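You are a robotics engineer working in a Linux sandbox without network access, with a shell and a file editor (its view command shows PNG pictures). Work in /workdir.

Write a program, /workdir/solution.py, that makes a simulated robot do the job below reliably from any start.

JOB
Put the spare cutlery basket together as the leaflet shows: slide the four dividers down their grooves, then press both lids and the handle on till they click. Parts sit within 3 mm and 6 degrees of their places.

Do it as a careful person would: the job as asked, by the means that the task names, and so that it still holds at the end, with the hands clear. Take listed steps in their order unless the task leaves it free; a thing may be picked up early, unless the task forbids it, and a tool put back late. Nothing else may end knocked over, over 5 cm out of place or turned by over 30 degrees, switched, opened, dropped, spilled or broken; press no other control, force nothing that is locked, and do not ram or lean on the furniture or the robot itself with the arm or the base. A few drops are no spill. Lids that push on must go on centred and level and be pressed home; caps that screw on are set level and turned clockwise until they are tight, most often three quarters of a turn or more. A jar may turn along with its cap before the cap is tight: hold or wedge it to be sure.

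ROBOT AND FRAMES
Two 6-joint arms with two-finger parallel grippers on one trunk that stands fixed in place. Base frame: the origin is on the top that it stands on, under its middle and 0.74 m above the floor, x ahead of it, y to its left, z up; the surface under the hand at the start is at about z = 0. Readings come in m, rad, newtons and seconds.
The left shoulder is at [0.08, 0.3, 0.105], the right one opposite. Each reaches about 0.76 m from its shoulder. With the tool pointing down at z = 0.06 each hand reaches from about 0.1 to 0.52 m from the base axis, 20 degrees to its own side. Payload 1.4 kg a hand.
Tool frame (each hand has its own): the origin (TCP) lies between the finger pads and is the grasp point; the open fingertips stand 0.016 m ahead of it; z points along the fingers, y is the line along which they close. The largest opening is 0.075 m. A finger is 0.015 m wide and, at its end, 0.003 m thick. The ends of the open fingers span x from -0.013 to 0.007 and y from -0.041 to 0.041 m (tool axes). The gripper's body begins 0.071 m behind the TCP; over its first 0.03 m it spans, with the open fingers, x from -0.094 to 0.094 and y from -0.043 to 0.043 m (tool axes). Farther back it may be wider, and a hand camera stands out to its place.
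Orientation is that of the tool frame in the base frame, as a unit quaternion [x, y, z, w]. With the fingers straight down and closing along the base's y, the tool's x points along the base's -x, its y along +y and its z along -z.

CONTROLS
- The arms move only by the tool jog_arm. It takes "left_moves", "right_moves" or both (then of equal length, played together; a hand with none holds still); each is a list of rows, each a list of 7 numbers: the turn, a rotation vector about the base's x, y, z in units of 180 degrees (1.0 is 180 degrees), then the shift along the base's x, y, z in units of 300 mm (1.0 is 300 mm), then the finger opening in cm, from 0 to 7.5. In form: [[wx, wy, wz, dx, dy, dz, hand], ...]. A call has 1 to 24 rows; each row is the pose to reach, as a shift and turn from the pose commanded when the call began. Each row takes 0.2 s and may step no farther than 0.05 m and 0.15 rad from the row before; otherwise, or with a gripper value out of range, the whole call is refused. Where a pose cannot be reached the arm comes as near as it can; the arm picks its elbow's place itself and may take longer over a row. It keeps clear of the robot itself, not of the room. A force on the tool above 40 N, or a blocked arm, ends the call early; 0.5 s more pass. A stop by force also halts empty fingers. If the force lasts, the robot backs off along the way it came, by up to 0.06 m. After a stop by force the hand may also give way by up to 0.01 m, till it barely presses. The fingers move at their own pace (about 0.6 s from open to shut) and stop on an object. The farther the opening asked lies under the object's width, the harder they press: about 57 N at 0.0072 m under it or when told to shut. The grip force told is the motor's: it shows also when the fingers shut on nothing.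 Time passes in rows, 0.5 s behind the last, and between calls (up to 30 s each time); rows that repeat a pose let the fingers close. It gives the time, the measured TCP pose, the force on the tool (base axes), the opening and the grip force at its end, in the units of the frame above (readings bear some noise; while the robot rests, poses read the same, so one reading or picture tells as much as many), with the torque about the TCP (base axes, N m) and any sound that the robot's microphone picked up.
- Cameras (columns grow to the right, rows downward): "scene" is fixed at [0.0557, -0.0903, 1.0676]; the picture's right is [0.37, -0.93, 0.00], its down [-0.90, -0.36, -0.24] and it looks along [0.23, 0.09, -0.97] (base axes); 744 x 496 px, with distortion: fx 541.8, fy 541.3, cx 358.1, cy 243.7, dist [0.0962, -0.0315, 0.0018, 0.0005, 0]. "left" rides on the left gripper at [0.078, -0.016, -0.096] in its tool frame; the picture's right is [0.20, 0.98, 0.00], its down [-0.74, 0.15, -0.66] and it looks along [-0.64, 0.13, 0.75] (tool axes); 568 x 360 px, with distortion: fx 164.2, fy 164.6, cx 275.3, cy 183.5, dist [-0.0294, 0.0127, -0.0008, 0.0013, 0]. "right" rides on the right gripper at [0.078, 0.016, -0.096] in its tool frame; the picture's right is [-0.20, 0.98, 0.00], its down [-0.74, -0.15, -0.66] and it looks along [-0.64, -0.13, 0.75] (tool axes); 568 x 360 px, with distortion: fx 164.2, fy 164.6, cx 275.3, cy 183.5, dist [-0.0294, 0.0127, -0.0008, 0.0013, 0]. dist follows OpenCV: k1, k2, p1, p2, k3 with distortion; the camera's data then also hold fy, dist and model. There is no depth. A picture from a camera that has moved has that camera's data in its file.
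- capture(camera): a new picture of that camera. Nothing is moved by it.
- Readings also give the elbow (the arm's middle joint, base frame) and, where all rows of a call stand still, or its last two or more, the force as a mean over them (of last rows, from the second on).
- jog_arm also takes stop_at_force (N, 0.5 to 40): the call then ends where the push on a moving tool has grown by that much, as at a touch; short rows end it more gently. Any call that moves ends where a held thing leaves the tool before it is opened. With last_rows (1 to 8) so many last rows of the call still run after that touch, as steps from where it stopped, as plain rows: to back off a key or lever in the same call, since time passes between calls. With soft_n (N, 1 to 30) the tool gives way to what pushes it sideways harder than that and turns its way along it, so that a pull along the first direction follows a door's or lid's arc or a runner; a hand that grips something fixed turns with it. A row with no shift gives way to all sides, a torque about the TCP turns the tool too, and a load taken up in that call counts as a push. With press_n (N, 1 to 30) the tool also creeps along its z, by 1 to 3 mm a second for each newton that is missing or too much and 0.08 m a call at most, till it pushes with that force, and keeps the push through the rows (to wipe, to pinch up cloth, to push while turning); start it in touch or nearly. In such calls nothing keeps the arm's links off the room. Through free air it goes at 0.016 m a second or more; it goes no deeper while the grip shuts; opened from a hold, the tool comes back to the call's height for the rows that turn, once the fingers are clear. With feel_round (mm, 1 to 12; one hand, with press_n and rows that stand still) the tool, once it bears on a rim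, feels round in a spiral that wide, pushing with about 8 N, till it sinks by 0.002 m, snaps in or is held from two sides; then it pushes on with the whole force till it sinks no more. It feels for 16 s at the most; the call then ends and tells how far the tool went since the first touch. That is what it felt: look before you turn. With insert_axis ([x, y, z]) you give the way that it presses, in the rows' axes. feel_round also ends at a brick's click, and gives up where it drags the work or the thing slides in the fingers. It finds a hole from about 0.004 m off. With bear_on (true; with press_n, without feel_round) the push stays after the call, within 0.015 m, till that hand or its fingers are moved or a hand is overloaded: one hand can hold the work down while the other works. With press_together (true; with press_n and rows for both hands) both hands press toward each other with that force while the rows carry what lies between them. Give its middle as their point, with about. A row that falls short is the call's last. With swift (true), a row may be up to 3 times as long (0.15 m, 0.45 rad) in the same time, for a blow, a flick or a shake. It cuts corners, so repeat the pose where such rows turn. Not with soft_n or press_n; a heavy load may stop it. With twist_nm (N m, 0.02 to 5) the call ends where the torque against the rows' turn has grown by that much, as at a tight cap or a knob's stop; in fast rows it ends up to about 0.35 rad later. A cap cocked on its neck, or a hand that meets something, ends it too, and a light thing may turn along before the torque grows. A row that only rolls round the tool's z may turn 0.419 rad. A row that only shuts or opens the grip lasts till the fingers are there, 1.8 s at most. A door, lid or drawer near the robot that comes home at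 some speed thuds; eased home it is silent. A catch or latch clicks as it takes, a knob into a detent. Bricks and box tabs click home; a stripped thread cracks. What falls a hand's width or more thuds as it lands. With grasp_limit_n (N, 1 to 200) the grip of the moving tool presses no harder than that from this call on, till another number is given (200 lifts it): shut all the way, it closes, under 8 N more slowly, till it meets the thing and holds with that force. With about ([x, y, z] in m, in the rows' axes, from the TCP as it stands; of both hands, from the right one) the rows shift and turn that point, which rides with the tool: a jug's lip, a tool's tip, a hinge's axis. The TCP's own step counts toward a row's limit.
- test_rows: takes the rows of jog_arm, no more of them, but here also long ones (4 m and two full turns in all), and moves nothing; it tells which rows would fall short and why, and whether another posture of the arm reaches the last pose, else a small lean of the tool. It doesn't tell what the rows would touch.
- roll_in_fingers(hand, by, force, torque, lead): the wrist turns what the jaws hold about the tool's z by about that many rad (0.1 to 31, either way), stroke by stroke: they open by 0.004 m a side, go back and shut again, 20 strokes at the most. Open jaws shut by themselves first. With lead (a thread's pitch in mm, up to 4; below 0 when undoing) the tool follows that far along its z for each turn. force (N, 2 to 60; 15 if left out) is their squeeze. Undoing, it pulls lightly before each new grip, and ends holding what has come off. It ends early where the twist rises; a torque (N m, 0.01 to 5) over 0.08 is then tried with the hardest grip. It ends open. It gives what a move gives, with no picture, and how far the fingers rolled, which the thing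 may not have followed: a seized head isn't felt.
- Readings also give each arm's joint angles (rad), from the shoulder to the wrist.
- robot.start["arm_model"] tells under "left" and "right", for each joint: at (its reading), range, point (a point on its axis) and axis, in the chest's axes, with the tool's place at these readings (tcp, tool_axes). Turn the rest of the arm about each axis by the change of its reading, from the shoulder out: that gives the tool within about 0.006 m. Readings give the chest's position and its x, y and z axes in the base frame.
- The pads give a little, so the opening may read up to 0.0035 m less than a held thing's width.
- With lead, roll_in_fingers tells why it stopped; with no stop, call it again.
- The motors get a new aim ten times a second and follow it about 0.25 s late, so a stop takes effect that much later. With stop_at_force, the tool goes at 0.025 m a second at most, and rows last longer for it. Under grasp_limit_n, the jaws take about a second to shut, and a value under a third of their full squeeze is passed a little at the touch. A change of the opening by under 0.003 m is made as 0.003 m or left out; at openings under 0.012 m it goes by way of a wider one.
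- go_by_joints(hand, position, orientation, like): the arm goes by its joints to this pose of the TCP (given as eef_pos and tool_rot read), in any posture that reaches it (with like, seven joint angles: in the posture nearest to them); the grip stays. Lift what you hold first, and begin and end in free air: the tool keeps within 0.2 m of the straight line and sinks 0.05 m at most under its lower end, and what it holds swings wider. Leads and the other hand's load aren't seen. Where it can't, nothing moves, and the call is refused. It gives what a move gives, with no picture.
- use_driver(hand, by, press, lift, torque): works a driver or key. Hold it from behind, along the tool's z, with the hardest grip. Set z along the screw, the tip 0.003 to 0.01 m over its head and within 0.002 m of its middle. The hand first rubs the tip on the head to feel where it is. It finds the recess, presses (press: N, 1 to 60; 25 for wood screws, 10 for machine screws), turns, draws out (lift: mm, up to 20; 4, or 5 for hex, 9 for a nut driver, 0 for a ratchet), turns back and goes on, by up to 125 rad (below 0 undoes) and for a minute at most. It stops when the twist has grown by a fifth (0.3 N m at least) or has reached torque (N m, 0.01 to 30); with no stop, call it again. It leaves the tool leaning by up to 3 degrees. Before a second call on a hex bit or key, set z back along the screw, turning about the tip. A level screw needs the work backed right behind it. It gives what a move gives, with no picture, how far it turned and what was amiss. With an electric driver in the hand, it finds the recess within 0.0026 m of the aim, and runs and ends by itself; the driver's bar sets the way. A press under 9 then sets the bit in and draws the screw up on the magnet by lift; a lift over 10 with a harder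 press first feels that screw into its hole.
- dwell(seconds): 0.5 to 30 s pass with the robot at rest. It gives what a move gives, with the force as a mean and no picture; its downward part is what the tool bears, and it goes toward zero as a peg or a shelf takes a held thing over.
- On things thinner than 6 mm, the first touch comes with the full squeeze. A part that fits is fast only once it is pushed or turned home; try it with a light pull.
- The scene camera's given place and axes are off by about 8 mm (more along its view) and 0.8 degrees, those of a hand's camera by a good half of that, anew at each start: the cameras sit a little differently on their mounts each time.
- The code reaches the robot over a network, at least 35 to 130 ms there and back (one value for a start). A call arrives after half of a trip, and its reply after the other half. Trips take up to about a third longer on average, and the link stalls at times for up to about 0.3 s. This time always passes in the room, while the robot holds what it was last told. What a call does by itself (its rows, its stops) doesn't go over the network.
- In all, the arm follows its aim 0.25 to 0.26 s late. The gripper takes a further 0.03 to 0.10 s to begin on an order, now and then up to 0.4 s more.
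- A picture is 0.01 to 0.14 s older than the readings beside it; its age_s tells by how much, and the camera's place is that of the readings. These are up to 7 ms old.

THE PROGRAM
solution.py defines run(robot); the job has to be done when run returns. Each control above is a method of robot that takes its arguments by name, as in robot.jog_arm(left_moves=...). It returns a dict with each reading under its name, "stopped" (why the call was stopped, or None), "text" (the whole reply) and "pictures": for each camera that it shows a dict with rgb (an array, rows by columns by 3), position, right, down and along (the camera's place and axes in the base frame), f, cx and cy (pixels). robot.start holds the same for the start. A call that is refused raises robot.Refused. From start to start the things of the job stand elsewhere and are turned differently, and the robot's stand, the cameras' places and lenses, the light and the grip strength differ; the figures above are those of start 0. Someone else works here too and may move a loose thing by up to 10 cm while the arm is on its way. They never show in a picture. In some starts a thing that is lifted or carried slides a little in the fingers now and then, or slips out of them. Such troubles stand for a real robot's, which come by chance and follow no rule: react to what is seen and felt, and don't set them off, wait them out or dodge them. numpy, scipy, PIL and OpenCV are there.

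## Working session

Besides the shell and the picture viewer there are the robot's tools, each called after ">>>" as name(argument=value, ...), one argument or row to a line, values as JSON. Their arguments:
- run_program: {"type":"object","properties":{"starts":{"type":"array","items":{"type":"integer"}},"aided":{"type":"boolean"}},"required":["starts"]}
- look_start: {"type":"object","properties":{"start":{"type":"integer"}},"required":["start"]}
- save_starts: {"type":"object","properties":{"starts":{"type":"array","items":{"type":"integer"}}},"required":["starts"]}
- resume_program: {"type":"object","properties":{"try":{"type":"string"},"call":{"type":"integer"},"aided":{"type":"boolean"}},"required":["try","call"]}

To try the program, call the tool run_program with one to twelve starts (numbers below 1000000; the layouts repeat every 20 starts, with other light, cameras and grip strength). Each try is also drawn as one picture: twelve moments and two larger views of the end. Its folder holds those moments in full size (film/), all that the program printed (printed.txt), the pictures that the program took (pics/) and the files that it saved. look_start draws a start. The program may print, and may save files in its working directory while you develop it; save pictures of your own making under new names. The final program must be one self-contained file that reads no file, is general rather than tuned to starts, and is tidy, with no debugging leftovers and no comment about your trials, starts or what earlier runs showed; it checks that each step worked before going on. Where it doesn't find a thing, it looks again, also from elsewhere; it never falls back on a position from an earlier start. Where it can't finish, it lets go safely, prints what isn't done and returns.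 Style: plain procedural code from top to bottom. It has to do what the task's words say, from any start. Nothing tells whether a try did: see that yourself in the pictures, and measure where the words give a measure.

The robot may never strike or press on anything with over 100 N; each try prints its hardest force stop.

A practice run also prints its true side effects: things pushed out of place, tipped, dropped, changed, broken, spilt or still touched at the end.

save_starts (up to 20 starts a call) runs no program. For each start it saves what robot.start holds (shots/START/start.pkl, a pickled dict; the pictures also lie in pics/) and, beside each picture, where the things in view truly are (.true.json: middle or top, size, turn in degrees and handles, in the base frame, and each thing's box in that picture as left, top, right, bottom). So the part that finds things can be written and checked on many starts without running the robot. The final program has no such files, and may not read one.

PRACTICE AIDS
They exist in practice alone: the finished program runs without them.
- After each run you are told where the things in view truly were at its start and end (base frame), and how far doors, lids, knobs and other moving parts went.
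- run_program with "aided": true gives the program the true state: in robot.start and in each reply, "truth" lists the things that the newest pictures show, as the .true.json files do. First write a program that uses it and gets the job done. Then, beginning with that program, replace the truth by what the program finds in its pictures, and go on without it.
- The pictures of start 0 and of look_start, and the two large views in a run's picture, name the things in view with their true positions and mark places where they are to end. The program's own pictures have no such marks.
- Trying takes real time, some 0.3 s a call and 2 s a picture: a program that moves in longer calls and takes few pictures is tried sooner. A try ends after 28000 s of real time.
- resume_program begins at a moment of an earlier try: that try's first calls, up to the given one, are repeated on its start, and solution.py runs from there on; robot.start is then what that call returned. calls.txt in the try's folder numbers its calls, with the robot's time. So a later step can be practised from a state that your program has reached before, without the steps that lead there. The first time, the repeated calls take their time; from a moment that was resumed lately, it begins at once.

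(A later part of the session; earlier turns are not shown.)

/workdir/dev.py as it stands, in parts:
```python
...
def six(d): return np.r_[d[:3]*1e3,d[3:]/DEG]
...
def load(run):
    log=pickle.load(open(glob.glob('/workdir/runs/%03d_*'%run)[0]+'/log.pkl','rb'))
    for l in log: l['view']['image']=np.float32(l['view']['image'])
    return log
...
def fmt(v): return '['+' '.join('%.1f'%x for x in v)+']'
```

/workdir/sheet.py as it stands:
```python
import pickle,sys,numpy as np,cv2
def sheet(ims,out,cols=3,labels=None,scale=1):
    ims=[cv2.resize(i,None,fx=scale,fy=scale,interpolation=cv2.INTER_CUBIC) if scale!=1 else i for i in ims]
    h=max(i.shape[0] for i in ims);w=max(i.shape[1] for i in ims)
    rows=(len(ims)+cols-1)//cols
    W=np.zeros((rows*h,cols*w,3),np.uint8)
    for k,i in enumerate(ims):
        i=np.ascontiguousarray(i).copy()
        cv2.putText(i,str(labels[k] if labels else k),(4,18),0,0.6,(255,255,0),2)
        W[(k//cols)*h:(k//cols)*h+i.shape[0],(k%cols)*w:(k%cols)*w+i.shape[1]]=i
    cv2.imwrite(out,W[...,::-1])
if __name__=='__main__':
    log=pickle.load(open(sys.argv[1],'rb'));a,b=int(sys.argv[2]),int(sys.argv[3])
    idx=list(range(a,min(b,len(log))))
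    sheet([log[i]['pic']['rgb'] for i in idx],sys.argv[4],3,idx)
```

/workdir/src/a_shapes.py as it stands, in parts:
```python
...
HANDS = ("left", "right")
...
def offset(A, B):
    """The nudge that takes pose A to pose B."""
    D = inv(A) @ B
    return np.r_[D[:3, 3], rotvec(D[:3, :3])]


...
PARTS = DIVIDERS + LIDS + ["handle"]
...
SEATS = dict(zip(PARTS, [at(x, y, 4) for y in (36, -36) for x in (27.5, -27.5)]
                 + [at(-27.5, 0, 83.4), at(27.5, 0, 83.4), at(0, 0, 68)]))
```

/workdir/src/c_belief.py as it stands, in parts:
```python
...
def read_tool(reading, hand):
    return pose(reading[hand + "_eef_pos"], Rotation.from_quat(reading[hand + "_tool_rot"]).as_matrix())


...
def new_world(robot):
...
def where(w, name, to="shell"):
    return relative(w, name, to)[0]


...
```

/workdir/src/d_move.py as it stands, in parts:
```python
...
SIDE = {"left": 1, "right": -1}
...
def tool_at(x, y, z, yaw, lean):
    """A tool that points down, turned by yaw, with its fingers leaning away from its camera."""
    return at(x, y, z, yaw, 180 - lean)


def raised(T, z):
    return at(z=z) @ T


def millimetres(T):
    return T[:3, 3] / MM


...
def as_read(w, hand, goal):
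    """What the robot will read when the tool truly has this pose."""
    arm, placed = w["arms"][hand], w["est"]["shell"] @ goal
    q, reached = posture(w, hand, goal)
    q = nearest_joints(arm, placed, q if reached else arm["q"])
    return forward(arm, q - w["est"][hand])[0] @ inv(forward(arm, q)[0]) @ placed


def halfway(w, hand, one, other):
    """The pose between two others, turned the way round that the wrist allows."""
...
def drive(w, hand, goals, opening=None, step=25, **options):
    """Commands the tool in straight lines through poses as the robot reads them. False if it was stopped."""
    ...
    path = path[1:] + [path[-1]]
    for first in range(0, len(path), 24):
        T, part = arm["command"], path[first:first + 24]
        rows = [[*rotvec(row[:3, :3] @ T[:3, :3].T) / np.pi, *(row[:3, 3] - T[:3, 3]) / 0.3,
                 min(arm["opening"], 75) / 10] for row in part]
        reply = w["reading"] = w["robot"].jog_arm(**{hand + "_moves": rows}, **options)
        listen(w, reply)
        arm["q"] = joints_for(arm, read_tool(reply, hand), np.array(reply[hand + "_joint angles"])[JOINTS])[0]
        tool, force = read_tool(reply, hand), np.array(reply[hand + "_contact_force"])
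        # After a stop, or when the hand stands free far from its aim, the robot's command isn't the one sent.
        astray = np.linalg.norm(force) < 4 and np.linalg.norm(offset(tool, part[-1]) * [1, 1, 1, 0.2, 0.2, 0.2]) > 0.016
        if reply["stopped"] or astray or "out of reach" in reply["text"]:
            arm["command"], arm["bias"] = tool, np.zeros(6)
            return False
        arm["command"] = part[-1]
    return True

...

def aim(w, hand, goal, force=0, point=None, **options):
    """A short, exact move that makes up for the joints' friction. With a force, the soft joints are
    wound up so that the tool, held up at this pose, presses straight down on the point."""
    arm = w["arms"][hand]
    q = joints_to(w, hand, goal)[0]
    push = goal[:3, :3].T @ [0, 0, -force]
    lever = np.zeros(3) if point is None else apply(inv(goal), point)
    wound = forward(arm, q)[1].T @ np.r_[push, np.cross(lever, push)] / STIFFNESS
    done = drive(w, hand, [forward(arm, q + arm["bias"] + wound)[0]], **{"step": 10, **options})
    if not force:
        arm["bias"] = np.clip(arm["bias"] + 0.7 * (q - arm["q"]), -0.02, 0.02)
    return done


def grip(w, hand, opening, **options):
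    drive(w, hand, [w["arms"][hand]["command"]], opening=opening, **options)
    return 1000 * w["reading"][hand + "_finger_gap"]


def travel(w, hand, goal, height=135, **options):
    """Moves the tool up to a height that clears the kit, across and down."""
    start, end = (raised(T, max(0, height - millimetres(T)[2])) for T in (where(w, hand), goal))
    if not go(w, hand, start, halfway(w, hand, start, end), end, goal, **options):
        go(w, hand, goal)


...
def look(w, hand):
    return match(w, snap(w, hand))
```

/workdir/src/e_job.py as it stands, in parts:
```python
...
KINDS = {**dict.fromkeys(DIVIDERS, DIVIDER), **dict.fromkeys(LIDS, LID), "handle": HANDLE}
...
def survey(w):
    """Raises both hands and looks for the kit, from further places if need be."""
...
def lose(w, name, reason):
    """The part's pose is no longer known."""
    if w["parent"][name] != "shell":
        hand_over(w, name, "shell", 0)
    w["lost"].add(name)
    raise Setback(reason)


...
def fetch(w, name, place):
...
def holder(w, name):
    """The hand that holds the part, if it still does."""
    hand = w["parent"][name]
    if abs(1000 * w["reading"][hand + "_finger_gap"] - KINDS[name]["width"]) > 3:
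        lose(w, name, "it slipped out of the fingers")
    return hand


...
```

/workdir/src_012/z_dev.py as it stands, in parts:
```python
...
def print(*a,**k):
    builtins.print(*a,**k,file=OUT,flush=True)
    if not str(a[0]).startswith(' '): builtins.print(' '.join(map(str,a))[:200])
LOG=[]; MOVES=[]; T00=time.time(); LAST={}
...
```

>>> run_program(
  starts=[21,23,24,26,27,28,29,31,32,34,35,37],
  aided=true,
)

```text
start 21: the program ran to its end; ended at 668 s after 266 calls; force stops 0; side effects: none; picture: runs/014_start21/film.png
truly, at the start (base frame, m): basket divider middle [0.343, 0.135, 0.061], turned -90.0 degrees; basket divider middle [0.343, 0.19, 0.061], turned -90.0 degrees; basket divider middle [0.343, 0.245, 0.061], turned -90.0 degrees; basket divider middle [0.343, 0.3, 0.061], turned -90.0 degrees; grid lid middle [0.328, -0.345, 0.035], turned -90.0 degrees; grid lid middle [0.418, -0.345, 0.035], turned -90.0 degrees; bow handle middle [0.438, 0.175, 0.073], turned -90.0 degrees; basket shell middle [0.293, -0.065, 0.067], turned -90.0 degrees; basket kit board middle [0.363, -0.065, 0.022], turned -90.0 degrees; basket leaflet middle [0.648, -0.091, 0.133], turned -89.0 degrees
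truly, at the end (base frame, m): basket divider middle [0.265, -0.101, 0.065], turned -90.0 degrees; basket divider middle [0.32, -0.101, 0.065], turned -90.0 degrees; basket divider middle [0.266, -0.029, 0.065], turned -91.0 degrees; basket divider middle [0.32, -0.029, 0.065], turned -90.0 degrees; grid lid middle [0.265, -0.065, 0.118], turned -90.0 degrees; grid lid middle [0.32, -0.065, 0.118], turned -90.0 degrees; bow handle middle [0.292, -0.065, 0.141], turned -90.0 degrees; basket shell middle [0.292, -0.065, 0.067], turned -90.0 degrees; basket kit board middle [0.363, -0.065, 0.022], turned -90.0 degrees
real 2237 cpu 366

start 23: the program ran to its end; ended at 751 s after 281 calls; force stops 0; side effects: none; picture: runs/014_start23/film.png
truly, at the start (base frame, m): basket divider middle [0.293, 0.235, 0.061], turned -90.0 degrees; basket divider middle [0.293, 0.29, 0.061], turned -90.0 degrees; basket divider middle [0.293, 0.345, 0.061], turned -90.0 degrees; basket divider middle [0.293, 0.4, 0.061], turned -90.0 degrees; grid lid middle [0.278, -0.245, 0.035], turned -90.0 degrees; grid lid middle [0.368, -0.245, 0.035], turned -90.0 degrees; bow handle middle [0.388, 0.275, 0.073], turned -90.0 degrees; basket shell middle [0.243, 0.035, 0.067], turned -90.0 degrees; basket kit board middle [0.313, 0.035, 0.022], turned -90.0 degrees; basket leaflet middle [0.6, 0.038, 0.133], turned -90.0 degrees
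truly, at the end (base frame, m): basket divider middle [0.216, 0.0, 0.065], turned -90.0 degrees; basket divider middle [0.27, -0.001, 0.065], turned -90.0 degrees; basket divider middle [0.215, 0.072, 0.065], turned -90.0 degrees; basket divider middle [0.271, 0.071, 0.065], turned -90.0 degrees; grid lid middle [0.215, 0.035, 0.118], turned -90.0 degrees; grid lid middle [0.27, 0.035, 0.118], turned -91.0 degrees; bow handle middle [0.243, 0.035, 0.141], turned -90.0 degrees; basket shell middle [0.243, 0.035, 0.067], turned -90.0 degrees; basket kit board middle [0.313, 0.035, 0.022], turned -90.0 degrees
real 2537 cpu 461

start 24: the program ran to its end; ended at 631 s after 256 calls; force stops 0; side effects: none; picture: runs/014_start24/film.png
truly, at the start (base frame, m): basket divider middle [0.293, 0.185, 0.061], turned -90.0 degrees; basket divider middle [0.293, 0.24, 0.061], turned -90.0 degrees; basket divider middle [0.293, 0.295, 0.061], turned -90.0 degrees; basket divider middle [0.293, 0.35, 0.061], turned -90.0 degrees; grid lid middle [0.278, -0.295, 0.035], turned -90.0 degrees; grid lid middle [0.368, -0.295, 0.035], turned -90.0 degrees; bow handle middle [0.388, 0.225, 0.073], turned -90.0 degrees; basket kit board middle [0.313, -0.015, 0.022], turned -90.0 degrees; basket shell middle [0.243, -0.015, 0.067], turned -90.0 degrees; basket leaflet middle [0.595, -0.005, 0.133], turned -90.0 degrees
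truly, at the end (base frame, m): basket divider middle [0.215, -0.05, 0.065], turned -90.0 degrees; basket divider middle [0.269, -0.05, 0.065], turned -90.0 degrees; basket divider middle [0.215, 0.021, 0.065], turned -90.0 degrees; basket divider middle [0.27, 0.022, 0.065], turned -90.0 degrees; grid lid middle [0.215, -0.014, 0.118], turned -90.0 degrees; grid lid middle [0.27, -0.014, 0.118], turned -90.0 degrees; bow handle middle [0.243, -0.014, 0.141], turned -90.0 degrees; basket shell middle [0.243, -0.014, 0.067], turned -90.0 degrees; basket kit board middle [0.313, -0.015, 0.022], turned -90.0 degrees
real 2201 cpu 358

start 26: the program ran to its end; ended at 711 s after 256 calls; force stops 0; side effects: none; picture: runs/014_start26/film.png
truly, at the start (base frame, m): basket divider middle [0.293, 0.135, 0.061], turned -90.0 degrees; basket divider middle [0.293, 0.19, 0.061], turned -90.0 degrees; basket divider middle [0.293, 0.245, 0.061], turned -90.0 degrees; basket divider middle [0.293, 0.3, 0.061], turned -90.0 degrees; grid lid middle [0.278, -0.345, 0.035], turned -90.0 degrees; grid lid middle [0.368, -0.345, 0.035], turned -90.0 degrees; bow handle middle [0.388, 0.175, 0.073], turned -90.0 degrees; basket leaflet middle [0.592, -0.106, 0.133], turned -90.0 degrees; basket kit board middle [0.313, -0.065, 0.022], turned -90.0 degrees; basket shell middle [0.243, -0.065, 0.067], turned -90.0 degrees
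truly, at the end (base frame, m): basket divider middle [0.216, -0.101, 0.065], turned -90.0 degrees; basket divider middle [0.27, -0.101, 0.065], turned -90.0 degrees; basket divider middle [0.216, -0.029, 0.065], turned -90.0 degrees; basket divider middle [0.271, -0.028, 0.065], turned -90.0 degrees; grid lid middle [0.215, -0.064, 0.118], turned -90.0 degrees; grid lid middle [0.27, -0.065, 0.118], turned -90.0 degrees; bow handle middle [0.243, -0.065, 0.141], turned -90.0 degrees; basket shell middle [0.243, -0.065, 0.067], turned -90.0 degrees; basket kit board middle [0.313, -0.065, 0.022], turned -90.0 degrees
real 2446 cpu 422

start 27: the program ran to its end; ended at 777 s after 304 calls; force stops 0; side effects: none; picture: runs/014_start27/film.png
truly, at the start (base frame, m): basket divider middle [0.293, 0.085, 0.061], turned -90.0 degrees; basket divider middle [0.293, 0.14, 0.061], turned -90.0 degrees; basket divider middle [0.293, 0.195, 0.061], turned -90.0 degrees; basket divider middle [0.293, 0.25, 0.061], turned -90.0 degrees; grid lid middle [0.278, -0.395, 0.035], turned -90.0 degrees; grid lid middle [0.368, -0.395, 0.035], turned -90.0 degrees; bow handle middle [0.388, 0.125, 0.073], turned -90.0 degrees; basket leaflet middle [0.595, -0.177, 0.133], turned -88.0 degrees; basket kit board middle [0.313, -0.115, 0.022], turned -90.0 degrees; basket shell middle [0.243, -0.115, 0.067], turned -90.0 degrees
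truly, at the end (base frame, m): basket divider middle [0.216, -0.15, 0.065], turned -90.0 degrees; basket divider middle [0.216, -0.078, 0.065], turned -91.0 degrees; basket divider middle [0.271, -0.078, 0.065], turned -90.0 degrees; grid lid middle [0.215, -0.114, 0.118], turned 90.0 degrees; grid lid middle [0.27, -0.115, 0.118], turned -90.0 degrees; bow handle middle [0.243, -0.115, 0.141], turned -90.0 degrees; basket shell middle [0.243, -0.115, 0.067], turned -90.0 degrees; basket kit board middle [0.313, -0.115, 0.022], turned -90.0 degrees; basket leaflet middle [0.595, -0.177, 0.133], turned -88.0 degrees
lid 1: it isn't where it was
FOUND lid 1 [ -39.5 -329.3    0.8    1.     0.3  178.8]
CAUGHT lid 1 [[0.8, 0.8, 0.4], [2.7, 0.7, 7.1]]
real 2545 cpu 476

start 28: the program ran to its end; ended at 730 s after 302 calls; force stops 0; side effects: none; picture: runs/014_start28/film.png
truly, at the start (base frame, m): basket divider middle [0.343, 0.085, 0.061], turned -90.0 degrees; basket divider middle [0.343, 0.14, 0.061], turned -90.0 degrees; basket divider middle [0.343, 0.195, 0.061], turned -90.0 degrees; basket divider middle [0.343, 0.25, 0.061], turned -90.0 degrees; grid lid middle [0.328, -0.395, 0.035], turned -90.0 degrees; grid lid middle [0.418, -0.395, 0.035], turned -90.0 degrees; bow handle middle [0.438, 0.125, 0.073], turned -90.0 degrees; basket kit board middle [0.363, -0.115, 0.022], turned -90.0 degrees; basket shell middle [0.293, -0.115, 0.067], turned -90.0 degrees; basket leaflet middle [0.638, -0.115, 0.133], turned -90.0 degrees
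truly, at the end (base frame, m): basket divider middle [0.266, -0.151, 0.065], turned -90.0 degrees; basket divider middle [0.321, -0.152, 0.065], turned -90.0 degrees; basket divider middle [0.266, -0.079, 0.065], turned -90.0 degrees; basket divider middle [0.322, -0.08, 0.065], turned -90.0 degrees; grid lid middle [0.266, -0.115, 0.118], turned -90.0 degrees; grid lid middle [0.321, -0.115, 0.118], turned -90.0 degrees; bow handle middle [0.293, -0.115, 0.141], turned -90.0 degrees; basket shell middle [0.293, -0.115, 0.067], turned -90.0 degrees; basket kit board middle [0.363, -0.115, 0.022], turned -90.0 degrees
CAUGHT divider 2 [[2.2, -1.4, 86.5], [2.2, -1.4, 87.0]]
CAUGHT lid 2 [[0.5, 1.1, 2.0], [2.8, 1.0, 6.7]]
real 2423 cpu 404

start 29: the program ran to its end; ended at 851 s after 353 calls; force stops 0; side effects: none; picture: runs/014_start29/film.png
truly, at the start (base frame, m): basket divider middle [0.293, 0.085, 0.061], turned -90.0 degrees; basket divider middle [0.293, 0.14, 0.061], turned -90.0 degrees; basket divider middle [0.293, 0.195, 0.061], turned -90.0 degrees; basket divider middle [0.293, 0.25, 0.061], turned -90.0 degrees; grid lid middle [0.278, -0.395, 0.035], turned -90.0 degrees; grid lid middle [0.368, -0.395, 0.035], turned -90.0 degrees; bow handle middle [0.388, 0.125, 0.073], turned -90.0 degrees; basket kit board middle [0.313, -0.115, 0.022], turned -90.0 degrees; basket shell middle [0.243, -0.115, 0.067], turned -90.0 degrees; basket leaflet middle [0.595, -0.111, 0.133], turned -90.0 degrees
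truly, at the end (base frame, m): basket divider middle [0.216, -0.151, 0.065], turned -90.0 degrees; basket divider middle [0.27, -0.151, 0.065], turned -90.0 degrees; basket divider middle [0.216, -0.079, 0.065], turned -90.0 degrees; basket divider middle [0.271, -0.079, 0.065], turned -90.0 degrees; grid lid middle [0.216, -0.115, 0.118], turned -90.0 degrees; grid lid middle [0.271, -0.115, 0.118], turned -90.0 degrees; bow handle middle [0.243, -0.115, 0.141], turned -90.0 degrees; basket shell middle [0.243, -0.115, 0.067], turned -90.0 degrees; basket kit board middle [0.313, -0.115, 0.022], turned -90.0 degrees
CAUGHT divider 1 [[2.9, -2.6, 86.3], [2.9, -2.5, 87.0]]
CAUGHT lid 2 [[0.8, 0.8, 2.0], [2.6, 0.8, 6.7]]
CAUGHT lid 2 [[0.6, 0.4, 0.9], [2.0, 0.3, 6.7]]
CAUGHT handle [[0.3, -1.3, 24.3], [1.1, -1.3, 22.2]]
CAUGHT handle [[0.3, -0.9, 23.7], [0.3, -0.9, 22.1]]
real 2627 cpu 509

start 31: the program ran to its end; ended at 709 s after 251 calls; force stops 0; side effects: none; picture: runs/014_start31/film.png
truly, at the start (base frame, m): basket divider middle [0.343, 0.085, 0.061], turned -90.0 degrees; basket divider middle [0.343, 0.14, 0.061], turned -90.0 degrees; basket divider middle [0.343, 0.195, 0.061], turned -90.0 degrees; basket divider middle [0.343, 0.25, 0.061], turned -90.0 degrees; grid lid middle [0.328, -0.395, 0.035], turned -90.0 degrees; grid lid middle [0.418, -0.395, 0.035], turned -90.0 degrees; bow handle middle [0.438, 0.125, 0.073], turned -90.0 degrees; basket kit board middle [0.363, -0.115, 0.022], turned -90.0 degrees; basket shell middle [0.293, -0.115, 0.067], turned -90.0 degrees; basket leaflet middle [0.643, -0.124, 0.133], turned -89.0 degrees
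truly, at the end (base frame, m): basket divider middle [0.265, -0.15, 0.065], turned -90.0 degrees; basket divider middle [0.321, -0.15, 0.065], turned -90.0 degrees; basket divider middle [0.265, -0.078, 0.065], turned -90.0 degrees; basket divider middle [0.32, -0.078, 0.065], turned -90.0 degrees; grid lid middle [0.265, -0.114, 0.118], turned -90.0 degrees; grid lid middle [0.32, -0.114, 0.118], turned -90.0 degrees; bow handle middle [0.293, -0.114, 0.141], turned -90.0 degrees; basket shell middle [0.293, -0.114, 0.067], turned -90.0 degrees; basket kit board middle [0.363, -0.115, 0.022], turned -90.0 degrees
real 2401 cpu 409

start 32: the program ran to its end; ended at 815 s after 301 calls; force stops 0; side effects: none; picture: runs/014_start32/film.png
truly, at the start (base frame, m): basket divider middle [0.293, 0.135, 0.061], turned -90.0 degrees; basket divider middle [0.293, 0.19, 0.061], turned -90.0 degrees; basket divider middle [0.293, 0.245, 0.061], turned -90.0 degrees; basket divider middle [0.293, 0.3, 0.061], turned -90.0 degrees; grid lid middle [0.278, -0.345, 0.035], turned -90.0 degrees; grid lid middle [0.368, -0.345, 0.035], turned -90.0 degrees; bow handle middle [0.388, 0.175, 0.073], turned -90.0 degrees; basket kit board middle [0.313, -0.065, 0.022], turned -90.0 degrees; basket leaflet middle [0.598, -0.092, 0.133], turned -91.0 degrees; basket shell middle [0.243, -0.065, 0.067], turned -90.0 degrees
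truly, at the end (base frame, m): basket divider middle [0.215, -0.1, 0.065], turned -90.0 degrees; basket divider middle [0.269, -0.1, 0.065], turned -90.0 degrees; basket divider middle [0.215, -0.029, 0.065], turned -90.0 degrees; basket divider middle [0.269, -0.028, 0.065], turned -90.0 degrees; grid lid middle [0.215, -0.064, 0.118], turned -90.0 degrees; grid lid middle [0.27, -0.065, 0.118], turned -90.0 degrees; bow handle middle [0.243, -0.065, 0.141], turned -90.0 degrees; basket shell middle [0.243, -0.065, 0.067], turned -90.0 degrees; basket kit board middle [0.313, -0.065, 0.022], turned -90.0 degrees
real 2620 cpu 507

start 34: the program ran to its end; ended at 695 s after 288 calls; force stops 0; side effects: none; picture: runs/014_start34/film.png
truly, at the start (base frame, m): basket divider middle [0.293, 0.185, 0.061], turned -90.0 degrees; basket divider middle [0.293, 0.24, 0.061], turned -90.0 degrees; basket divider middle [0.293, 0.295, 0.061], turned -90.0 degrees; basket divider middle [0.293, 0.35, 0.061], turned -90.0 degrees; grid lid middle [0.278, -0.295, 0.035], turned -90.0 degrees; grid lid middle [0.368, -0.295, 0.035], turned -90.0 degrees; bow handle middle [0.388, 0.225, 0.073], turned -90.0 degrees; basket kit board middle [0.313, -0.015, 0.022], turned -90.0 degrees; basket shell middle [0.243, -0.015, 0.067], turned -90.0 degrees; basket leaflet middle [0.596, 0.022, 0.133], turned -90.0 degrees
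truly, at the end (base frame, m): basket divider middle [0.216, -0.051, 0.065], turned -89.0 degrees; basket divider middle [0.271, -0.051, 0.065], turned -90.0 degrees; basket divider middle [0.216, 0.021, 0.065], turned -90.0 degrees; basket divider middle [0.271, 0.02, 0.065], turned -90.0 degrees; grid lid middle [0.216, -0.015, 0.118], turned -90.0 degrees; grid lid middle [0.271, -0.015, 0.118], turned -90.0 degrees; bow handle middle [0.243, -0.015, 0.141], turned -90.0 degrees; basket shell middle [0.243, -0.015, 0.067], turned -90.0 degrees; basket kit board middle [0.313, -0.015, 0.022], turned -90.0 degrees
CAUGHT lid 1 [[0.4, 0.5, 2.2], [2.8, 0.4, 7.3]]
real 2385 cpu 397

start 35: the program ran to its end; ended at 640 s after 271 calls; force stops 0; side effects: none; picture: runs/014_start35/film.png
truly, at the start (base frame, m): basket divider middle [0.343, 0.135, 0.061], turned -90.0 degrees; basket divider middle [0.343, 0.19, 0.061], turned -90.0 degrees; basket divider middle [0.343, 0.245, 0.061], turned -90.0 degrees; basket divider middle [0.343, 0.3, 0.061], turned -90.0 degrees; grid lid middle [0.328, -0.345, 0.035], turned -90.0 degrees; grid lid middle [0.418, -0.345, 0.035], turned -90.0 degrees; bow handle middle [0.438, 0.175, 0.073], turned -90.0 degrees; basket shell middle [0.293, -0.065, 0.067], turned -90.0 degrees; basket kit board middle [0.363, -0.065, 0.022], turned -90.0 degrees; basket leaflet middle [0.641, -0.035, 0.133], turned -89.0 degrees
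truly, at the end (base frame, m): basket divider middle [0.265, -0.101, 0.065], turned -90.0 degrees; basket divider middle [0.32, -0.1, 0.065], turned -90.0 degrees; basket divider middle [0.265, -0.028, 0.065], turned -90.0 degrees; basket divider middle [0.32, -0.028, 0.065], turned -90.0 degrees; grid lid middle [0.265, -0.064, 0.118], turned -90.0 degrees; grid lid middle [0.32, -0.064, 0.118], turned -90.0 degrees; bow handle middle [0.293, -0.064, 0.141], turned -90.0 degrees; basket shell middle [0.293, -0.064, 0.067], turned -90.0 degrees; basket kit board middle [0.363, -0.065, 0.022], turned -90.0 degrees
real 2150 cpu 346

start 37: the program ran to its end; ended at 574 s after 252 calls; force stops 0; side effects: none; picture: runs/014_start37/film.png
truly, at the start (base frame, m): basket divider middle [0.343, 0.235, 0.061], turned -90.0 degrees; basket divider middle [0.343, 0.29, 0.061], turned -90.0 degrees; basket divider middle [0.343, 0.345, 0.061], turned -90.0 degrees; basket divider middle [0.343, 0.4, 0.061], turned -90.0 degrees; grid lid middle [0.328, -0.245, 0.035], turned -90.0 degrees; grid lid middle [0.418, -0.245, 0.035], turned -90.0 degrees; bow handle middle [0.445, 0.275, 0.073], turned -90.0 degrees; basket kit board middle [0.363, 0.035, 0.022], turned -90.0 degrees; basket shell middle [0.293, 0.035, 0.067], turned -90.0 degrees; basket leaflet middle [0.641, 0.059, 0.133], turned -89.0 degrees
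truly, at the end (base frame, m): basket divider middle [0.265, 0.0, 0.065], turned -90.0 degrees; basket divider middle [0.319, 0.0, 0.065], turned -90.0 degrees; basket divider middle [0.265, 0.072, 0.065], turned -90.0 degrees; basket divider middle [0.32, 0.071, 0.065], turned -90.0 degrees; grid lid middle [0.265, 0.036, 0.118], turned -90.0 degrees; grid lid middle [0.32, 0.036, 0.118], turned -90.0 degrees; bow handle middle [0.292, 0.036, 0.141], turned -90.0 degrees; basket shell middle [0.292, 0.036, 0.067], turned -90.0 degrees; basket kit board middle [0.363, 0.035, 0.022], turned -90.0 degrees
real 1853 cpu 291
```

```bash
cd /workdir; grep -h "home" runs/014_start27/log.txt | cut -c1-100; cat > inhand.py <<'EOF'
exec(open('dev.py').read())
for d in sorted(glob.glob('runs/%s*'%sys.argv[1])):
    log=pickle.load(open(d+'/log.pkl','rb')); out=[]; prev={}
    for i,l in enumerate(log):
        w=log[i+1]['w'] if i+1<len(log) else l['w']
        w=l['w']
        for n in PARTS:
            if w['parent'][n] in HANDS:
                if n in prev:
                    s=six(offset(prev[n],w['est'][n]))
                    if np.abs(s[:3]).max()>2.2 or np.abs(s[3:]).max()>2: out.append('%d %s %s'%(i-1,n,fmt(s)))
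                prev[n]=w['est'][n]
    print(d,out)
EOF
python3 inhand.py 014; grep -h "snaps" runs/014_*/log.txt | awk '{print $1,$(NF-1),$NF}' | sort | uniq -c | paste -sd';'; grep -h "None\|STOP\|UNSEEN" runs/014_*/log.txt | cut -c1-200 | head
```

```text
  divider 1 home 0.869407650622182 [28.1 35.8  3.8 -0.1 -0.3 -0.1]
  divider 2 home 0.8376701403936144 [-27.   35.3   4.   -0.5  -0.   -0.6]
  divider 3 home 0.8573550483956145 [ 28.3 -36.2   4.4  -0.3  -0.   -0.6]
  divider 4 home 0.8678125971968161 [-27.1 -36.2   4.5  -0.3   0.    0.6]
runs/014_start21 []
runs/014_start23 []
runs/014_start24 []
runs/014_start26 ['6 divider 1 [-0.1 1.6 -0.5 2.9 0.2 -0.8]', '18 divider 2 [0.1 1.2 -0.7 2.4 0.1 -0.0]', '34 divider 3 [-0.4 1.8 -0.1 2.2 0.5 0.0]']
runs/014_start27 []
runs/014_start28 []
runs/014_start29 ['5 divider 1 [0.1 1.0 1.1 -2.0 -0.2 0.0]', '6 divider 1 [-0.1 1.4 -0.4 2.2 0.3 -0.1]', '108 handle [0.0 8.0 -4.2 4.5 -0.2 0.0]']
runs/014_start31 ['5 divider 1 [0.7 -2.3 1.8 -2.2 -0.5 0.1]', '6 divider 1 [0.1 1.4 -0.5 2.4 0.2 -0.4]', '32 divider 3 [-0.3 2.4 0.2 1.9 0.3 0.4]', '44 divider 4 [-0.0 1.6 -0.1 2.1 -0.1 0.7]']
runs/014_start32 ['101 handle [2.7 0.4 0.8 -0.3 -1.5 0.1]']
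runs/014_start34 []
runs/014_start35 ['6 divider 1 [0.3 1.0 -0.5 2.1 -0.1 -0.0]', '7 divider 1 [-0.3 -0.1 -4.6 -0.8 0.2 0.0]', '8 divider 1 [-0.1 0.5 -2.9 -0.4 0.1 -0.1]', '17 divider 2 [0.1 1.1 -0.6 2.3 0.2 -0.2]', '31 divider 3 [0.2 1.2 -0.7 3.0 0.2 1.4]', '91 handle [3.0 -4.1 -1.7 -0.4 -1.1 0.4]']
runs/014_start37 ['85 handle [-6.7 0.1 -0.5 0.4 3.9 -1.0]', '86 handle [2.3 -0.1 0.3 -0.1 -1.7 -0.0]']
      3 handle 1 16;      3 handle 1 21;      6 handle 1 26;      2 lid 1 11;     22 lid 1 16
   tried 0.73 0.73 0.73 0.51 0.53 -> 0.59  look 5 l j [0.0 0.0 0.0] None d1[49.6 363.9 0.3 -1.6 0.1 1.2] true[-0.7 0.0 -0.3] yaw 1 tilt 0
   tried 0.70 0.69 0.69 0.48 0.61 -> 0.59  look 5 l j [0.0 0.0 0.0] None d1[53.9 362.8 -0.7 0.1 -0.4 0.8] true[-0.6 2.2 0.7] yaw 1 tilt 0
  l #295 t748 h[-2.1 1.2 67.8 0.2 0.2 -0.1] F [-0.8 1.5 3.3] gap 17.9 STOP
  l #300 t763 [-4.8 52.2 150.3] F [-0.2 1.0 0.7] gap 44.8 STOP
   tried 0.71 0.70 0.70 0.50 0.59 -> 0.57  look 5 l j [0.0 0.0 0.0] None d1[52.9 362.6 -0.5 -0.4 -0.4 0.4] true[-1.6 2.2 0.5] yaw 0 tilt 0
   tried 0.65 0.63 0.60 0.53 -> 0.52  look 8 l j [0.0 0.0 0.0] None d1[27.0 36.4 113.2 -0.0 0.1 -0.3] true[-2.1 -0.4 -4.2] yaw 0 tilt 1
  r #230 t540 l2[28.8 0.4 86.8 1.0 -0.4 -0.2] F [-1.4 -0.5 3.4] gap 4.8 STOP
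  r #235 t548 l2[25.9 -3.0 91.0 -0.4 1.0 0.4] F [0.3 -0.7 -0.9] gap 4.8 STOP
   tried 0.67 0.66 0.59 0.55 -> 0.48  look 8 l j [0.0 0.0 0.0] None d1[24.4 37.8 112.1 -0.3 0.1 0.2] true[1.6 -0.0 -1.1] yaw 0 tilt 2
```

```bash
cd /workdir && f(){ grep -B$3 -m$4 "CAUGHT $2" runs/014_start$1/log.txt | grep -v refit | cut -c1-220 | sed 's/ *tried.*look/look/; s/\] [sb]:[^[]* \([dlh][0-9]*\[\)/] \1/; s/gap [0-9.]*//'; echo; }; f 28 "divider 2" 12 1; f 29 "divider 1" 12 1; f 28 "lid 2" 12 1; f 34 "lid 1" 12 1; f 29 handle 22 2
```

```text
look 23 l j [0.1 0.1 -0.3] d2[-26.3 36.2 92.5 -0.2 -0.1 0.1] true[0.3 -0.3 -0.5] yaw 0 tilt 1
  l #60 t166 d2[-27.0 36.2 93.1 -0.1 0.0 -0.1] F [1.6 -3.2 2.0]  
look 24 l j [-0.0 -0.0 0.0] d2[-26.2 36.2 92.5 -0.2 -0.1 0.0] true[0.3 -0.4 -0.5] yaw 0 tilt 1
  l #62 t168 d2[-27.3 36.0 93.1 -0.1 0.0 -0.1] F [-0.5 -0.8 0.2]  
look 25 l j [0.2 0.4 -0.0] d2[-26.2 36.2 92.5 -0.3 -0.1 0.1] true[1.2 0.6 -0.5] yaw 0 tilt 1
  l #64 t171 d2[-27.2 35.6 93.7 -0.2 -0.1 0.0] F [-0.6 0.8 -1.9]  
look 26 l j [0.4 0.8 -0.2] d2[-25.5 36.6 93.7 -0.4 -0.3 -0.2] true[0.6 0.1 -0.7] yaw 0 tilt 1
  l #66 t174 d2[-27.3 36.4 94.0 -0.2 -0.2 -0.3] F [-0.5 1.1 -2.4]  
look 27 l j [-0.1 -0.2 -0.1] d2[-26.1 36.9 93.5 -0.3 -0.3 -0.0] true[1.3 -0.1 -0.5] yaw 0 tilt 1
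  l #68 t176 d2[-26.6 33.7 91.1 -0.6 -0.4 -0.0] F [1.7 -2.8 2.7]  
  l #69 t177 d2[-26.7 33.4 90.6 -0.9 -0.5 0.2] F [-1.1 0.9 0.6]  
look 28 l j [0.1 0.6 -0.3] d2[-25.3 34.6 90.8 -0.8 -0.6 0.1] true[0.6 -0.2 -0.8] yaw 0 tilt 1
CAUGHT divider 2 [[2.2, -1.4, 86.5], [2.2, -1.4, 87.0]]

look 11 l j [-0.5 -0.5 -0.1] d1[28.0 34.9 91.7 0.7 0.0 0.1] true[-0.0 -0.4 -0.7] yaw 0 tilt 2
  l #29 t85 d1[27.3 36.4 92.6 -0.0 0.2 0.2] F [2.2 -3.0 1.8]  
look 12 l j [0.1 0.3 0.1] d1[28.3 35.6 91.9 0.5 0.3 -0.0] true[-0.5 -0.3 -0.9] yaw 0 tilt 1
  l #31 t88 d1[27.6 36.7 92.3 0.3 0.3 -0.0] F [2.5 -1.8 1.7]  
look 13 l j [-0.1 -0.0 0.0] d1[28.4 35.7 92.0 0.5 0.3 0.0] true[-0.6 -0.4 -1.0] yaw 0 tilt 1
  l #33 t91 d1[27.2 35.8 92.6 -0.1 0.0 0.0] F [1.6 -2.5 1.3]  
look 14 l j [0.3 0.4 -0.4] d1[28.5 35.4 92.4 -0.2 -0.1 0.2] true[-0.4 -0.5 -1.4] yaw 0 tilt 1
  l #35 t93 d1[27.4 35.7 93.0 -0.3 -0.2 0.2] F [1.6 -0.9 1.2]  
look 15 l j [0.3 0.6 -0.2] d1[28.7 35.1 92.6 -0.4 -0.2 0.3] true[-0.5 -0.4 -0.6] yaw 0 tilt 1
  l #37 t96 d1[28.9 35.4 93.9 -0.6 -0.5 0.2] F [0.6 -0.1 0.7]  
  l #38 t97 d1[29.8 34.5 91.0 -0.7 -0.6 -0.1] F [1.8 -4.4 5.7]  
look 16 l j [-0.6 -0.3 0.1] d1[30.4 33.4 90.6 -0.1 -0.8 0.1] true[0.2 -0.5 -0.6] yaw 0 tilt 1
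CAUGHT divider 1 [[2.9, -2.6, 86.3], [2.9, -2.5, 87.0]]

look 84 r j [0.3 -0.2 -0.1] l2[28.3 2.6 96.2 1.7 -0.2 0.1] true[0.7 0.8 -0.1] yaw 0 tilt 2
  r #215 t496 l2[27.1 2.8 96.3 2.1 -0.0 -0.2] F [-1.0 0.8 -0.8]  
look 85 r j [-0.0 0.2 0.1] l2[27.7 3.3 96.2 2.0 0.1 -0.1] true[0.2 0.2 -0.2] yaw -1 tilt 2
  r #217 t499 l2[27.6 3.1 94.4 2.1 -0.0 -0.0] F [0.1 0.1 1.3]  
  r #218 t501 l2[26.5 3.0 88.2 1.8 -0.0 0.0] F [4.4 1.5 2.3]  
  r #219 t502 l2[27.0 -1.2 87.9 1.9 0.0 0.1] F [0.8 1.9 0.7]  
  r #220 t503 l2[27.5 -1.7 87.9 1.4 0.1 -0.3] F [2.2 1.9 2.5]  
  r #221 t504 l2[27.1 -0.4 87.7 1.3 -0.0 0.0] F [-0.8 -1.8 2.3]  
  r #222 t506 l2[27.9 0.3 87.8 1.0 -0.2 -0.4] F [-1.7 -1.7 3.6]  
  r #223 t507 l2[27.7 0.7 87.9 1.0 -0.2 -0.2] F [-0.7 -1.8 4.0]  
  r #224 t508 l2[27.7 0.5 87.0 1.0 -0.5 -0.2] F [-0.6 -2.0 4.4]  
look 86 r j [-0.6 -0.7 -0.6] l2[29.2 1.0 87.7 1.4 -0.5 -0.7] true[-0.1 -0.7 -0.7] yaw -1 tilt 2
CAUGHT lid 2 [[0.5, 1.1, 2.0], [2.8, 1.0, 6.7]]

look 63 r j [-0.4 1.0 0.1] l1[-27.4 1.6 99.6 1.1 0.2 0.4] true[0.3 0.7 -0.6] yaw 0 tilt 1
  r #162 t403 l1[-27.8 2.5 96.4 1.8 -0.0 0.2] F [1.2 1.6 0.4]  
look 64 r j [0.1 0.2 -0.1] l1[-27.6 1.8 96.4 1.7 -0.1 0.2] true[0.6 0.5 -0.3] yaw 0 tilt 1
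  r #164 t406 l1[-28.0 2.2 92.8 1.7 -0.1 0.2] F [0.6 2.3 0.5]  
  r #165 t407 l1[-27.8 2.8 89.5 1.8 -0.2 0.2] F [0.6 1.3 0.7]  
  r #166 t408 l1[-27.1 -1.0 88.9 1.8 0.3 -0.3] F [0.8 2.7 1.2]  
  r #167 t409 l1[-27.4 -0.8 89.0 1.4 -0.1 -0.2] F [-0.4 -1.5 -1.1]  
  r #168 t410 l1[-27.3 -0.6 88.9 1.2 -0.4 -0.1] F [-0.1 -0.4 1.9]  
  r #169 t412 l1[-26.2 -0.3 89.1 0.9 -0.1 -0.4] F [-1.3 -2.3 2.7]  
  r #170 t413 l1[-27.4 0.4 88.8 0.9 -0.3 0.1] F [0.4 -1.8 5.6]  
  r #171 t414 l1[-26.7 0.2 87.6 1.3 -0.6 -0.2] F [-1.1 -1.2 6.4]  
look 65 r j [-0.8 -0.8 -0.2] l1[-25.9 0.4 88.1 1.5 -0.4 -0.7] true[-0.0 0.9 -1.1] yaw -1 tilt 1
CAUGHT lid 1 [[0.4, 0.5, 2.2], [2.8, 0.4, 7.3]]

  l #303 t710 h[0.2 0.4 92.3 0.1 -0.1 0.1] F [1.4 -1.0 0.1]  
look 118 l j [0.0 -0.0 -0.0] h[0.6 -0.4 92.0 0.2 -0.1 -0.0] true[-0.6 -0.4 -2.0] yaw 0 tilt 1
look 119 r j [-0.0 -0.0 0.0] h[0.8 -0.4 91.8 0.3 -0.0 0.0] true[-0.7 -0.3 -1.8] yaw 0 tilt 1
  l #306 t719 h[-0.5 0.3 93.0 -0.1 0.0 -0.3] F [1.2 -0.6 0.2]  
look 120 l j [0.1 -0.1 -0.2] h[-0.3 -0.5 93.1 -0.1 0.0 -0.3] true[0.2 -0.6 -2.1] yaw -1 tilt 1
look 121 r j [-0.0 0.0 0.0] h[0.1 -0.8 92.7 0.0 0.1 -0.2] true[-0.2 -0.2 -1.7] yaw -1 tilt 1
  l #309 t728 h[0.1 -0.4 92.3 -0.5 0.1 -0.2] F [-0.5 -1.1 0.7]  
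  l #310 t729 h[-0.4 -1.2 91.7 -0.7 -0.2 -0.2] F [1.6 -1.5 3.6]  
look 122 l j [0.3 0.3 -0.5] h[0.4 -1.1 91.7 -0.7 -0.2 -0.3] true[0.8 -0.5 -1.7] yaw -1 tilt 0
look 123 r j [0.1 0.1 0.0] h[0.7 -1.3 91.2 -0.5 -0.1 -0.2] true[0.4 -0.2 -2.2] yaw -1 tilt 0
CAUGHT handle [[0.3, -1.3, 24.3], [1.1, -1.3, 22.2]]
--
  l #320 t761 h[-0.2 1.0 93.0 0.3 -0.0 0.2] F [0.0 2.1 -2.0]  
look 128 l j [0.5 0.1 0.0] h[0.4 0.4 92.9 0.3 -0.0 0.0] true[0.6 -0.2 -1.9] yaw 0 tilt 1
look 129 r j [-0.0 -0.0 0.0] h[0.7 0.2 92.6 0.4 0.0 0.1] true[0.2 -0.9 -1.6] yaw 0 tilt 1
  l #323 t770 h[-0.3 0.9 93.0 0.3 -0.1 0.0] F [-0.4 0.1 -1.1]  
look 130 l j [-0.1 0.0 -0.2] h[0.1 -0.1 93.2 0.2 -0.2 -0.2] true[1.0 -0.8 -2.2] yaw 0 tilt 1
look 131 r j [-0.0 -0.0 0.0] h[0.4 -0.3 92.8 0.3 -0.1 -0.1] true[0.6 -0.5 -1.8] yaw 0 tilt 1
  l #326 t780 h[-0.1 0.1 92.0 -0.2 -0.2 0.1] F [0.9 -1.5 2.3]  
  l #327 t781 h[0.4 -0.1 91.4 -0.6 -0.4 0.2] F [0.5 -0.4 3.0]  
look 132 l j [-0.0 -0.9 -0.2] h[-0.0 -0.7 91.3 -0.6 -0.4 -0.1] true[1.4 -0.8 -2.3] yaw 0 tilt 1
look 133 r j [-0.0 -0.0 0.0] h[0.3 -0.9 90.9 -0.4 -0.3 0.0] true[0.9 -0.4 -1.9] yaw 0 tilt 1
CAUGHT handle [[0.3, -0.9, 23.7], [0.3, -0.9, 22.1]]
```

```bash
cd /workdir && g(){ grep -v refit | cut -c1-220 | sed 's/ *tried.*look/look/; s/\] [sb]:[^[]* \([dlh][0-9]*:[0-9]* [dlh][0-9]*\[\)/] \1/; s/gap //'; echo; }; grep -l STOP runs/014_*/log.txt; grep -h -B7 -A7 "#295.*STOP" runs/014_*/log.txt | g;  grep -h -B4 -A8 "#230.*STOP" runs/014_*/log.txt | g; grep -A9 "look 5 " runs/014_start35/log.txt | cut -c1-200;  grep -B3 -A5 "look 108 " runs/014_start29/log.txt | cut -c1-200
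```

```text
runs/014_start27/log.txt
runs/014_start29/log.txt
  l #292 t737 h[0.1 -0.1 77.9 0.1 0.2 0.1] F [3.5 -6.5 3.6] 17.9 
look 116 l j [0.1 -1.5 0.7] h:80 h[-0.0 0.4 77.2 0.0 -0.1 0.1] true[0.1 -0.4 -0.2] yaw 0 tilt 0
look 117 r j [-0.0 0.1 0.0] h:94 h[0.4 0.4 76.8 0.2 -0.0 0.1] true[-0.4 -0.3 0.2] yaw 0 tilt 0
  l #295 t748 h[-2.1 1.2 67.8 0.2 0.2 -0.1] F [-0.8 1.5 3.3] 17.9 STOP
  l #296 t750 h[-4.2 4.0 64.1 1.0 0.5 -0.2] F [-1.4 1.9 16.3] 17.9 
  l #297 t751 h[-5.3 6.7 58.9 1.6 0.8 -0.2] F [-0.5 1.3 20.1] 17.9 heard: snap 
  l #298 t754 h[-1.1 1.8 66.6 0.2 0.1 0.1] F [-1.2 0.1 4.9] 17.9 
look 118 l j [-1.8 -0.1 -1.2] h:81 h[0.2 0.3 68.2 -0.3 -0.1 0.2] true[-0.1 -0.5 -0.2] yaw 0 tilt 0

  r #226 t535 l2[27.8 -0.3 87.6 1.3 -0.3 -0.0] F [1.7 0.5 1.4] 4.8 
  r #227 t536 l2[27.8 -0.1 87.2 1.3 -0.3 0.1] F [-1.8 -1.5 0.0] 4.8 
  r #228 t538 l2[29.2 0.5 87.9 0.9 -0.2 -0.5] F [-1.2 -1.9 2.6] 4.8 
  r #229 t539 l2[28.3 1.3 87.1 1.0 -0.5 -0.0] F [1.4 0.0 5.0] 4.8 
  r #230 t540 l2[28.8 0.4 86.8 1.0 -0.4 -0.2] F [-1.4 -0.5 3.4] 4.8 STOP
look 89 r j [-0.4 0.1 -1.2] h:96 l2[29.2 0.8 87.8 1.4 -0.7 -0.6] true[-0.0 -0.5 -0.8] yaw -1 tilt 2
CAUGHT lid 2 [[0.8, 0.8, 2.0], [2.6, 0.8, 6.7]]
  r #232 t544 l2[28.8 -0.3 89.7 0.7 -0.1 -0.3] F [-1.7 -0.4 1.3] 4.8 
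  r #233 t545 l2[25.6 -4.0 91.6 -0.5 1.1 0.5] F [-1.3 -0.9 -1.2] 4.8 
look 90 r j [0.2 -0.0 1.0] h:96 l2[25.7 -4.2 90.6 -0.7 1.1 0.4] true[1.0 0.1 -0.5] yaw 0 tilt 1
  r #235 t548 l2[25.9 -3.0 91.0 -0.4 1.0 0.4] F [0.3 -0.7 -0.9] 4.8 STOP
look 91 r j [0.8 -0.1 0.1] h:96 l2[26.2 -3.9 91.0 -0.5 0.9 0.3] true[0.6 -0.2 0.0] yaw 0 tilt 1
  r #237 t551 l2[28.0 3.5 100.1 2.7 -0.7 -0.5] F [-3.3 -1.6 -3.6] 4.8 

   tried 0.77 -> 0.79  look 5 l j [0.3 0.2 0.1] s:81 b:79 d1:85 d2:73 d3:87 h:84 d1[49.6 364.3 1.0 -2.3 0.1 0.3] true[0.3 -0.9 -0.9] yaw 0 tilt 0
  l #17 t56 d1[48.7 363.2 29.7 -2.4 0.6 0.2] F [-0.2 0.2 -1.9] gap 48.5 
   tried 0.75 0.74 0.51 0.59 -> 0.69  look 6 l j [0.1 1.5 1.4] s:72 b:62 d1:88 d2:70 d3:89 d4:92 l2:71 h:88 d1[50.4 363.7 28.0 -0.7 0.2 -0.1] true[-1.6 0.8 1.0] yaw 0 tilt 0
  l #19 t63 d1[36.1 199.7 111.5 -0.4 0.3 -0.0] F [-1.3 1.6 -2.2] gap 48.6 
   tried 0.80 -> 0.78  look 7 l j [3.8 3.3 -0.0] s:77 b:77 d1:64 d3:69 d4:83 l2:89 h:85 d1[38.7 202.8 108.9 -2.1 0.2 0.6] true[-0.9 -1.2 -2.9] yaw 0 tilt 1
   refit divider 1 divider 1 0.64 -> 0.90/2513 [-0.2 1.0 -3.7 1.2 0.3 -0.2]
  l #21 t69 d1[31.7 35.3 113.2 -0.2 -0.0 -0.1] F [-5.5 6.6 -6.0] gap 48.5 
   tried 0.73 0.71 0.66 0.65 -> 0.76  look 8 l j [0.3 2.1 0.4] s:76 b:78 d1:89 l1:87 l2:89 d1[34.2 37.6 110.2 0.2 -0.4 -0.0] true[0.1 -2.4 -3.2] yaw 0 tilt 2
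  l #23 t74 d1[30.6 37.5 96.6 0.5 0.3 -0.2] F [-3.7 4.7 -5.9] gap 48.5 
   tried 0.81 -> 0.82  look 9 l j [-0.8 -0.7 1.2] s:83 b:79 d1:94 l1:91 l2:92 h:82 d1[29.9 36.3 94.9 1.0 -0.1 0.1] true[0.1 -0.6 -0.9] yaw 0 tilt 2
  l #284 t640 h[142.3 239.6 32.2 -1.1 0.0 0.1] F [-1.5 0.4 -2.5] gap 17.9 
   tried 0.76 0.80 -> 0.78  look 107 l j [1.3 0.2 -0.4] s:70 b:85 l1:75 l2:83 h:84 h[143.4 240.4 31.1 -0.8 0.1 0.5] true[0.5 -1.0 -0.1] yaw 0 tilt 0
  l #286 t647 h[70.1 122.4 111.3 -0.1 0.4 0.0] F [-2.3 2.6 -2.8] gap 17.9 
   tried 0.70 0.73 0.56 0.48 -> 0.84  look 108 l j [-0.8 1.5 0.4] s:85 b:73 l1:87 l2:90 h:73 h[72.8 123.3 111.4 1.1 -0.6 -0.5] true[-0.3 1.7 -6.4] yaw 0 tilt 6
   refit handle handle 0.73 -> 0.79/1612 [-0.3 5.7 -4.8 3.5 0.5 0.3]
   refit handle handle 0.73 -> 0.79/1619 [-0.3 5.6 -4.7 3.4 0.5 0.3]
   refit handle handle 0.79 -> 0.80/1611 [-0.2 0.6 -0.8 0.4 0.2 0.0]
   refit handle handle 0.79 -> 0.80/1611 [-0.2 0.6 -0.8 0.4 0.2 0.0]
  l #288 t658 h[-2.5 4.4 111.1 0.4 0.5 0.1] F [0.1 1.0 -0.5] gap 17.9 
```

```bash
cd /workdir && python3 - <<'EOF'
d=open('src/d_move.py').read()
old=d[d.index('        tool, force = read_tool(reply, hand)'):d.index('def aim(')]
new='''        if reply["stopped"] or "out of reach" in reply["text"]:
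            arm["command"], arm["bias"] = read_tool(reply, hand), np.zeros(6)
            return False
        arm["command"] = part[-1]
    return True


def go(w, hand, *goals, **options):
    """A move through free air. False if the hand didn't get there."""
    arm = w["arms"][hand]
    arm["bias"] = np.zeros(6)
    done = drive(w, hand, [as_read(w, hand, goal) for goal in goals], **options)
    tool = read_tool(w["reading"], hand)
    # A hand that stands free far from its aim shows that the robot's command isn't the one sent.
    if np.linalg.norm(w["reading"][hand + "_contact_force"]) < 4 and np.linalg.norm(offset(tool, arm["command"])[:3]) > 0.008:
        arm["command"], done = tool, False
    return done


'''
open('src/d_move.py','w').write(d.replace(old,new))
EOF
cat > src/y_drop.py <<'EOF'

def run(robot):
    w = new_world(robot); survey(w)
    rng = np.random.default_rng(int(abs(robot.start['left_contact_force'][0]*1e4+robot.start['pictures']['left']['rgb'].sum())))
    for name in PARTS:
        try:
            fetch(w, name, KINDS[name]["holds"][0])
            hand, over = holder(w, name), raised(SEATS[name], 112 - millimetres(SEATS[name])[2])
            stage = rng.choice([0,1,2,3,4])
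            go(w, hand, raised(where(w, hand), 32), step=12)
            end = over @ where(w, hand, name)
            start = raised(where(w, hand), max(0, millimetres(end)[2] - millimetres(where(w, hand))[2]))
            mid = halfway(w, hand, start, end)
            path = [[], [start], [start, mid], [start, halfway(w, hand, mid, end)], [start, mid, end]][stage]
            if path: go(w, hand, *path)
            last = millimetres(where(w, name))
            grip(w, hand, KINDS[name]['opening'])
            try: lose(w, name, '')
            except Setback: pass
            x, y = np.clip(last[:2], (0, -360), (130, 360))
            travel(w, hand, tool_at(x, y, 215, -SIDE[hand] * 75, 0), 215, opening=75)
            look(w, hand)
            tr=LAST['truth']; tr=tr['things'] if isinstance(tr,dict) else tr
            sh=w['est']['shell'][:3,3]
            print('DROP', name, stage, fmt(last), len(LOG)-1, *['%s%d/%d'%(fmt((np.array(t['centre'])-sh)*1e3).replace('.0',''),t['yaw'],t['tilt']) for t in sorted([t for t in tr if name.split()[0] in t['name']], key=lambda t:np.linalg.norm((np.array(t['centre'])-sh)[:2]*1e3-last[:2]))[:2]])
        except Setback as s:
            print('SET', name, s)
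EOF
./build.sh e_job.py y_drop.py z_dev.py
```

```text
(no output)
```

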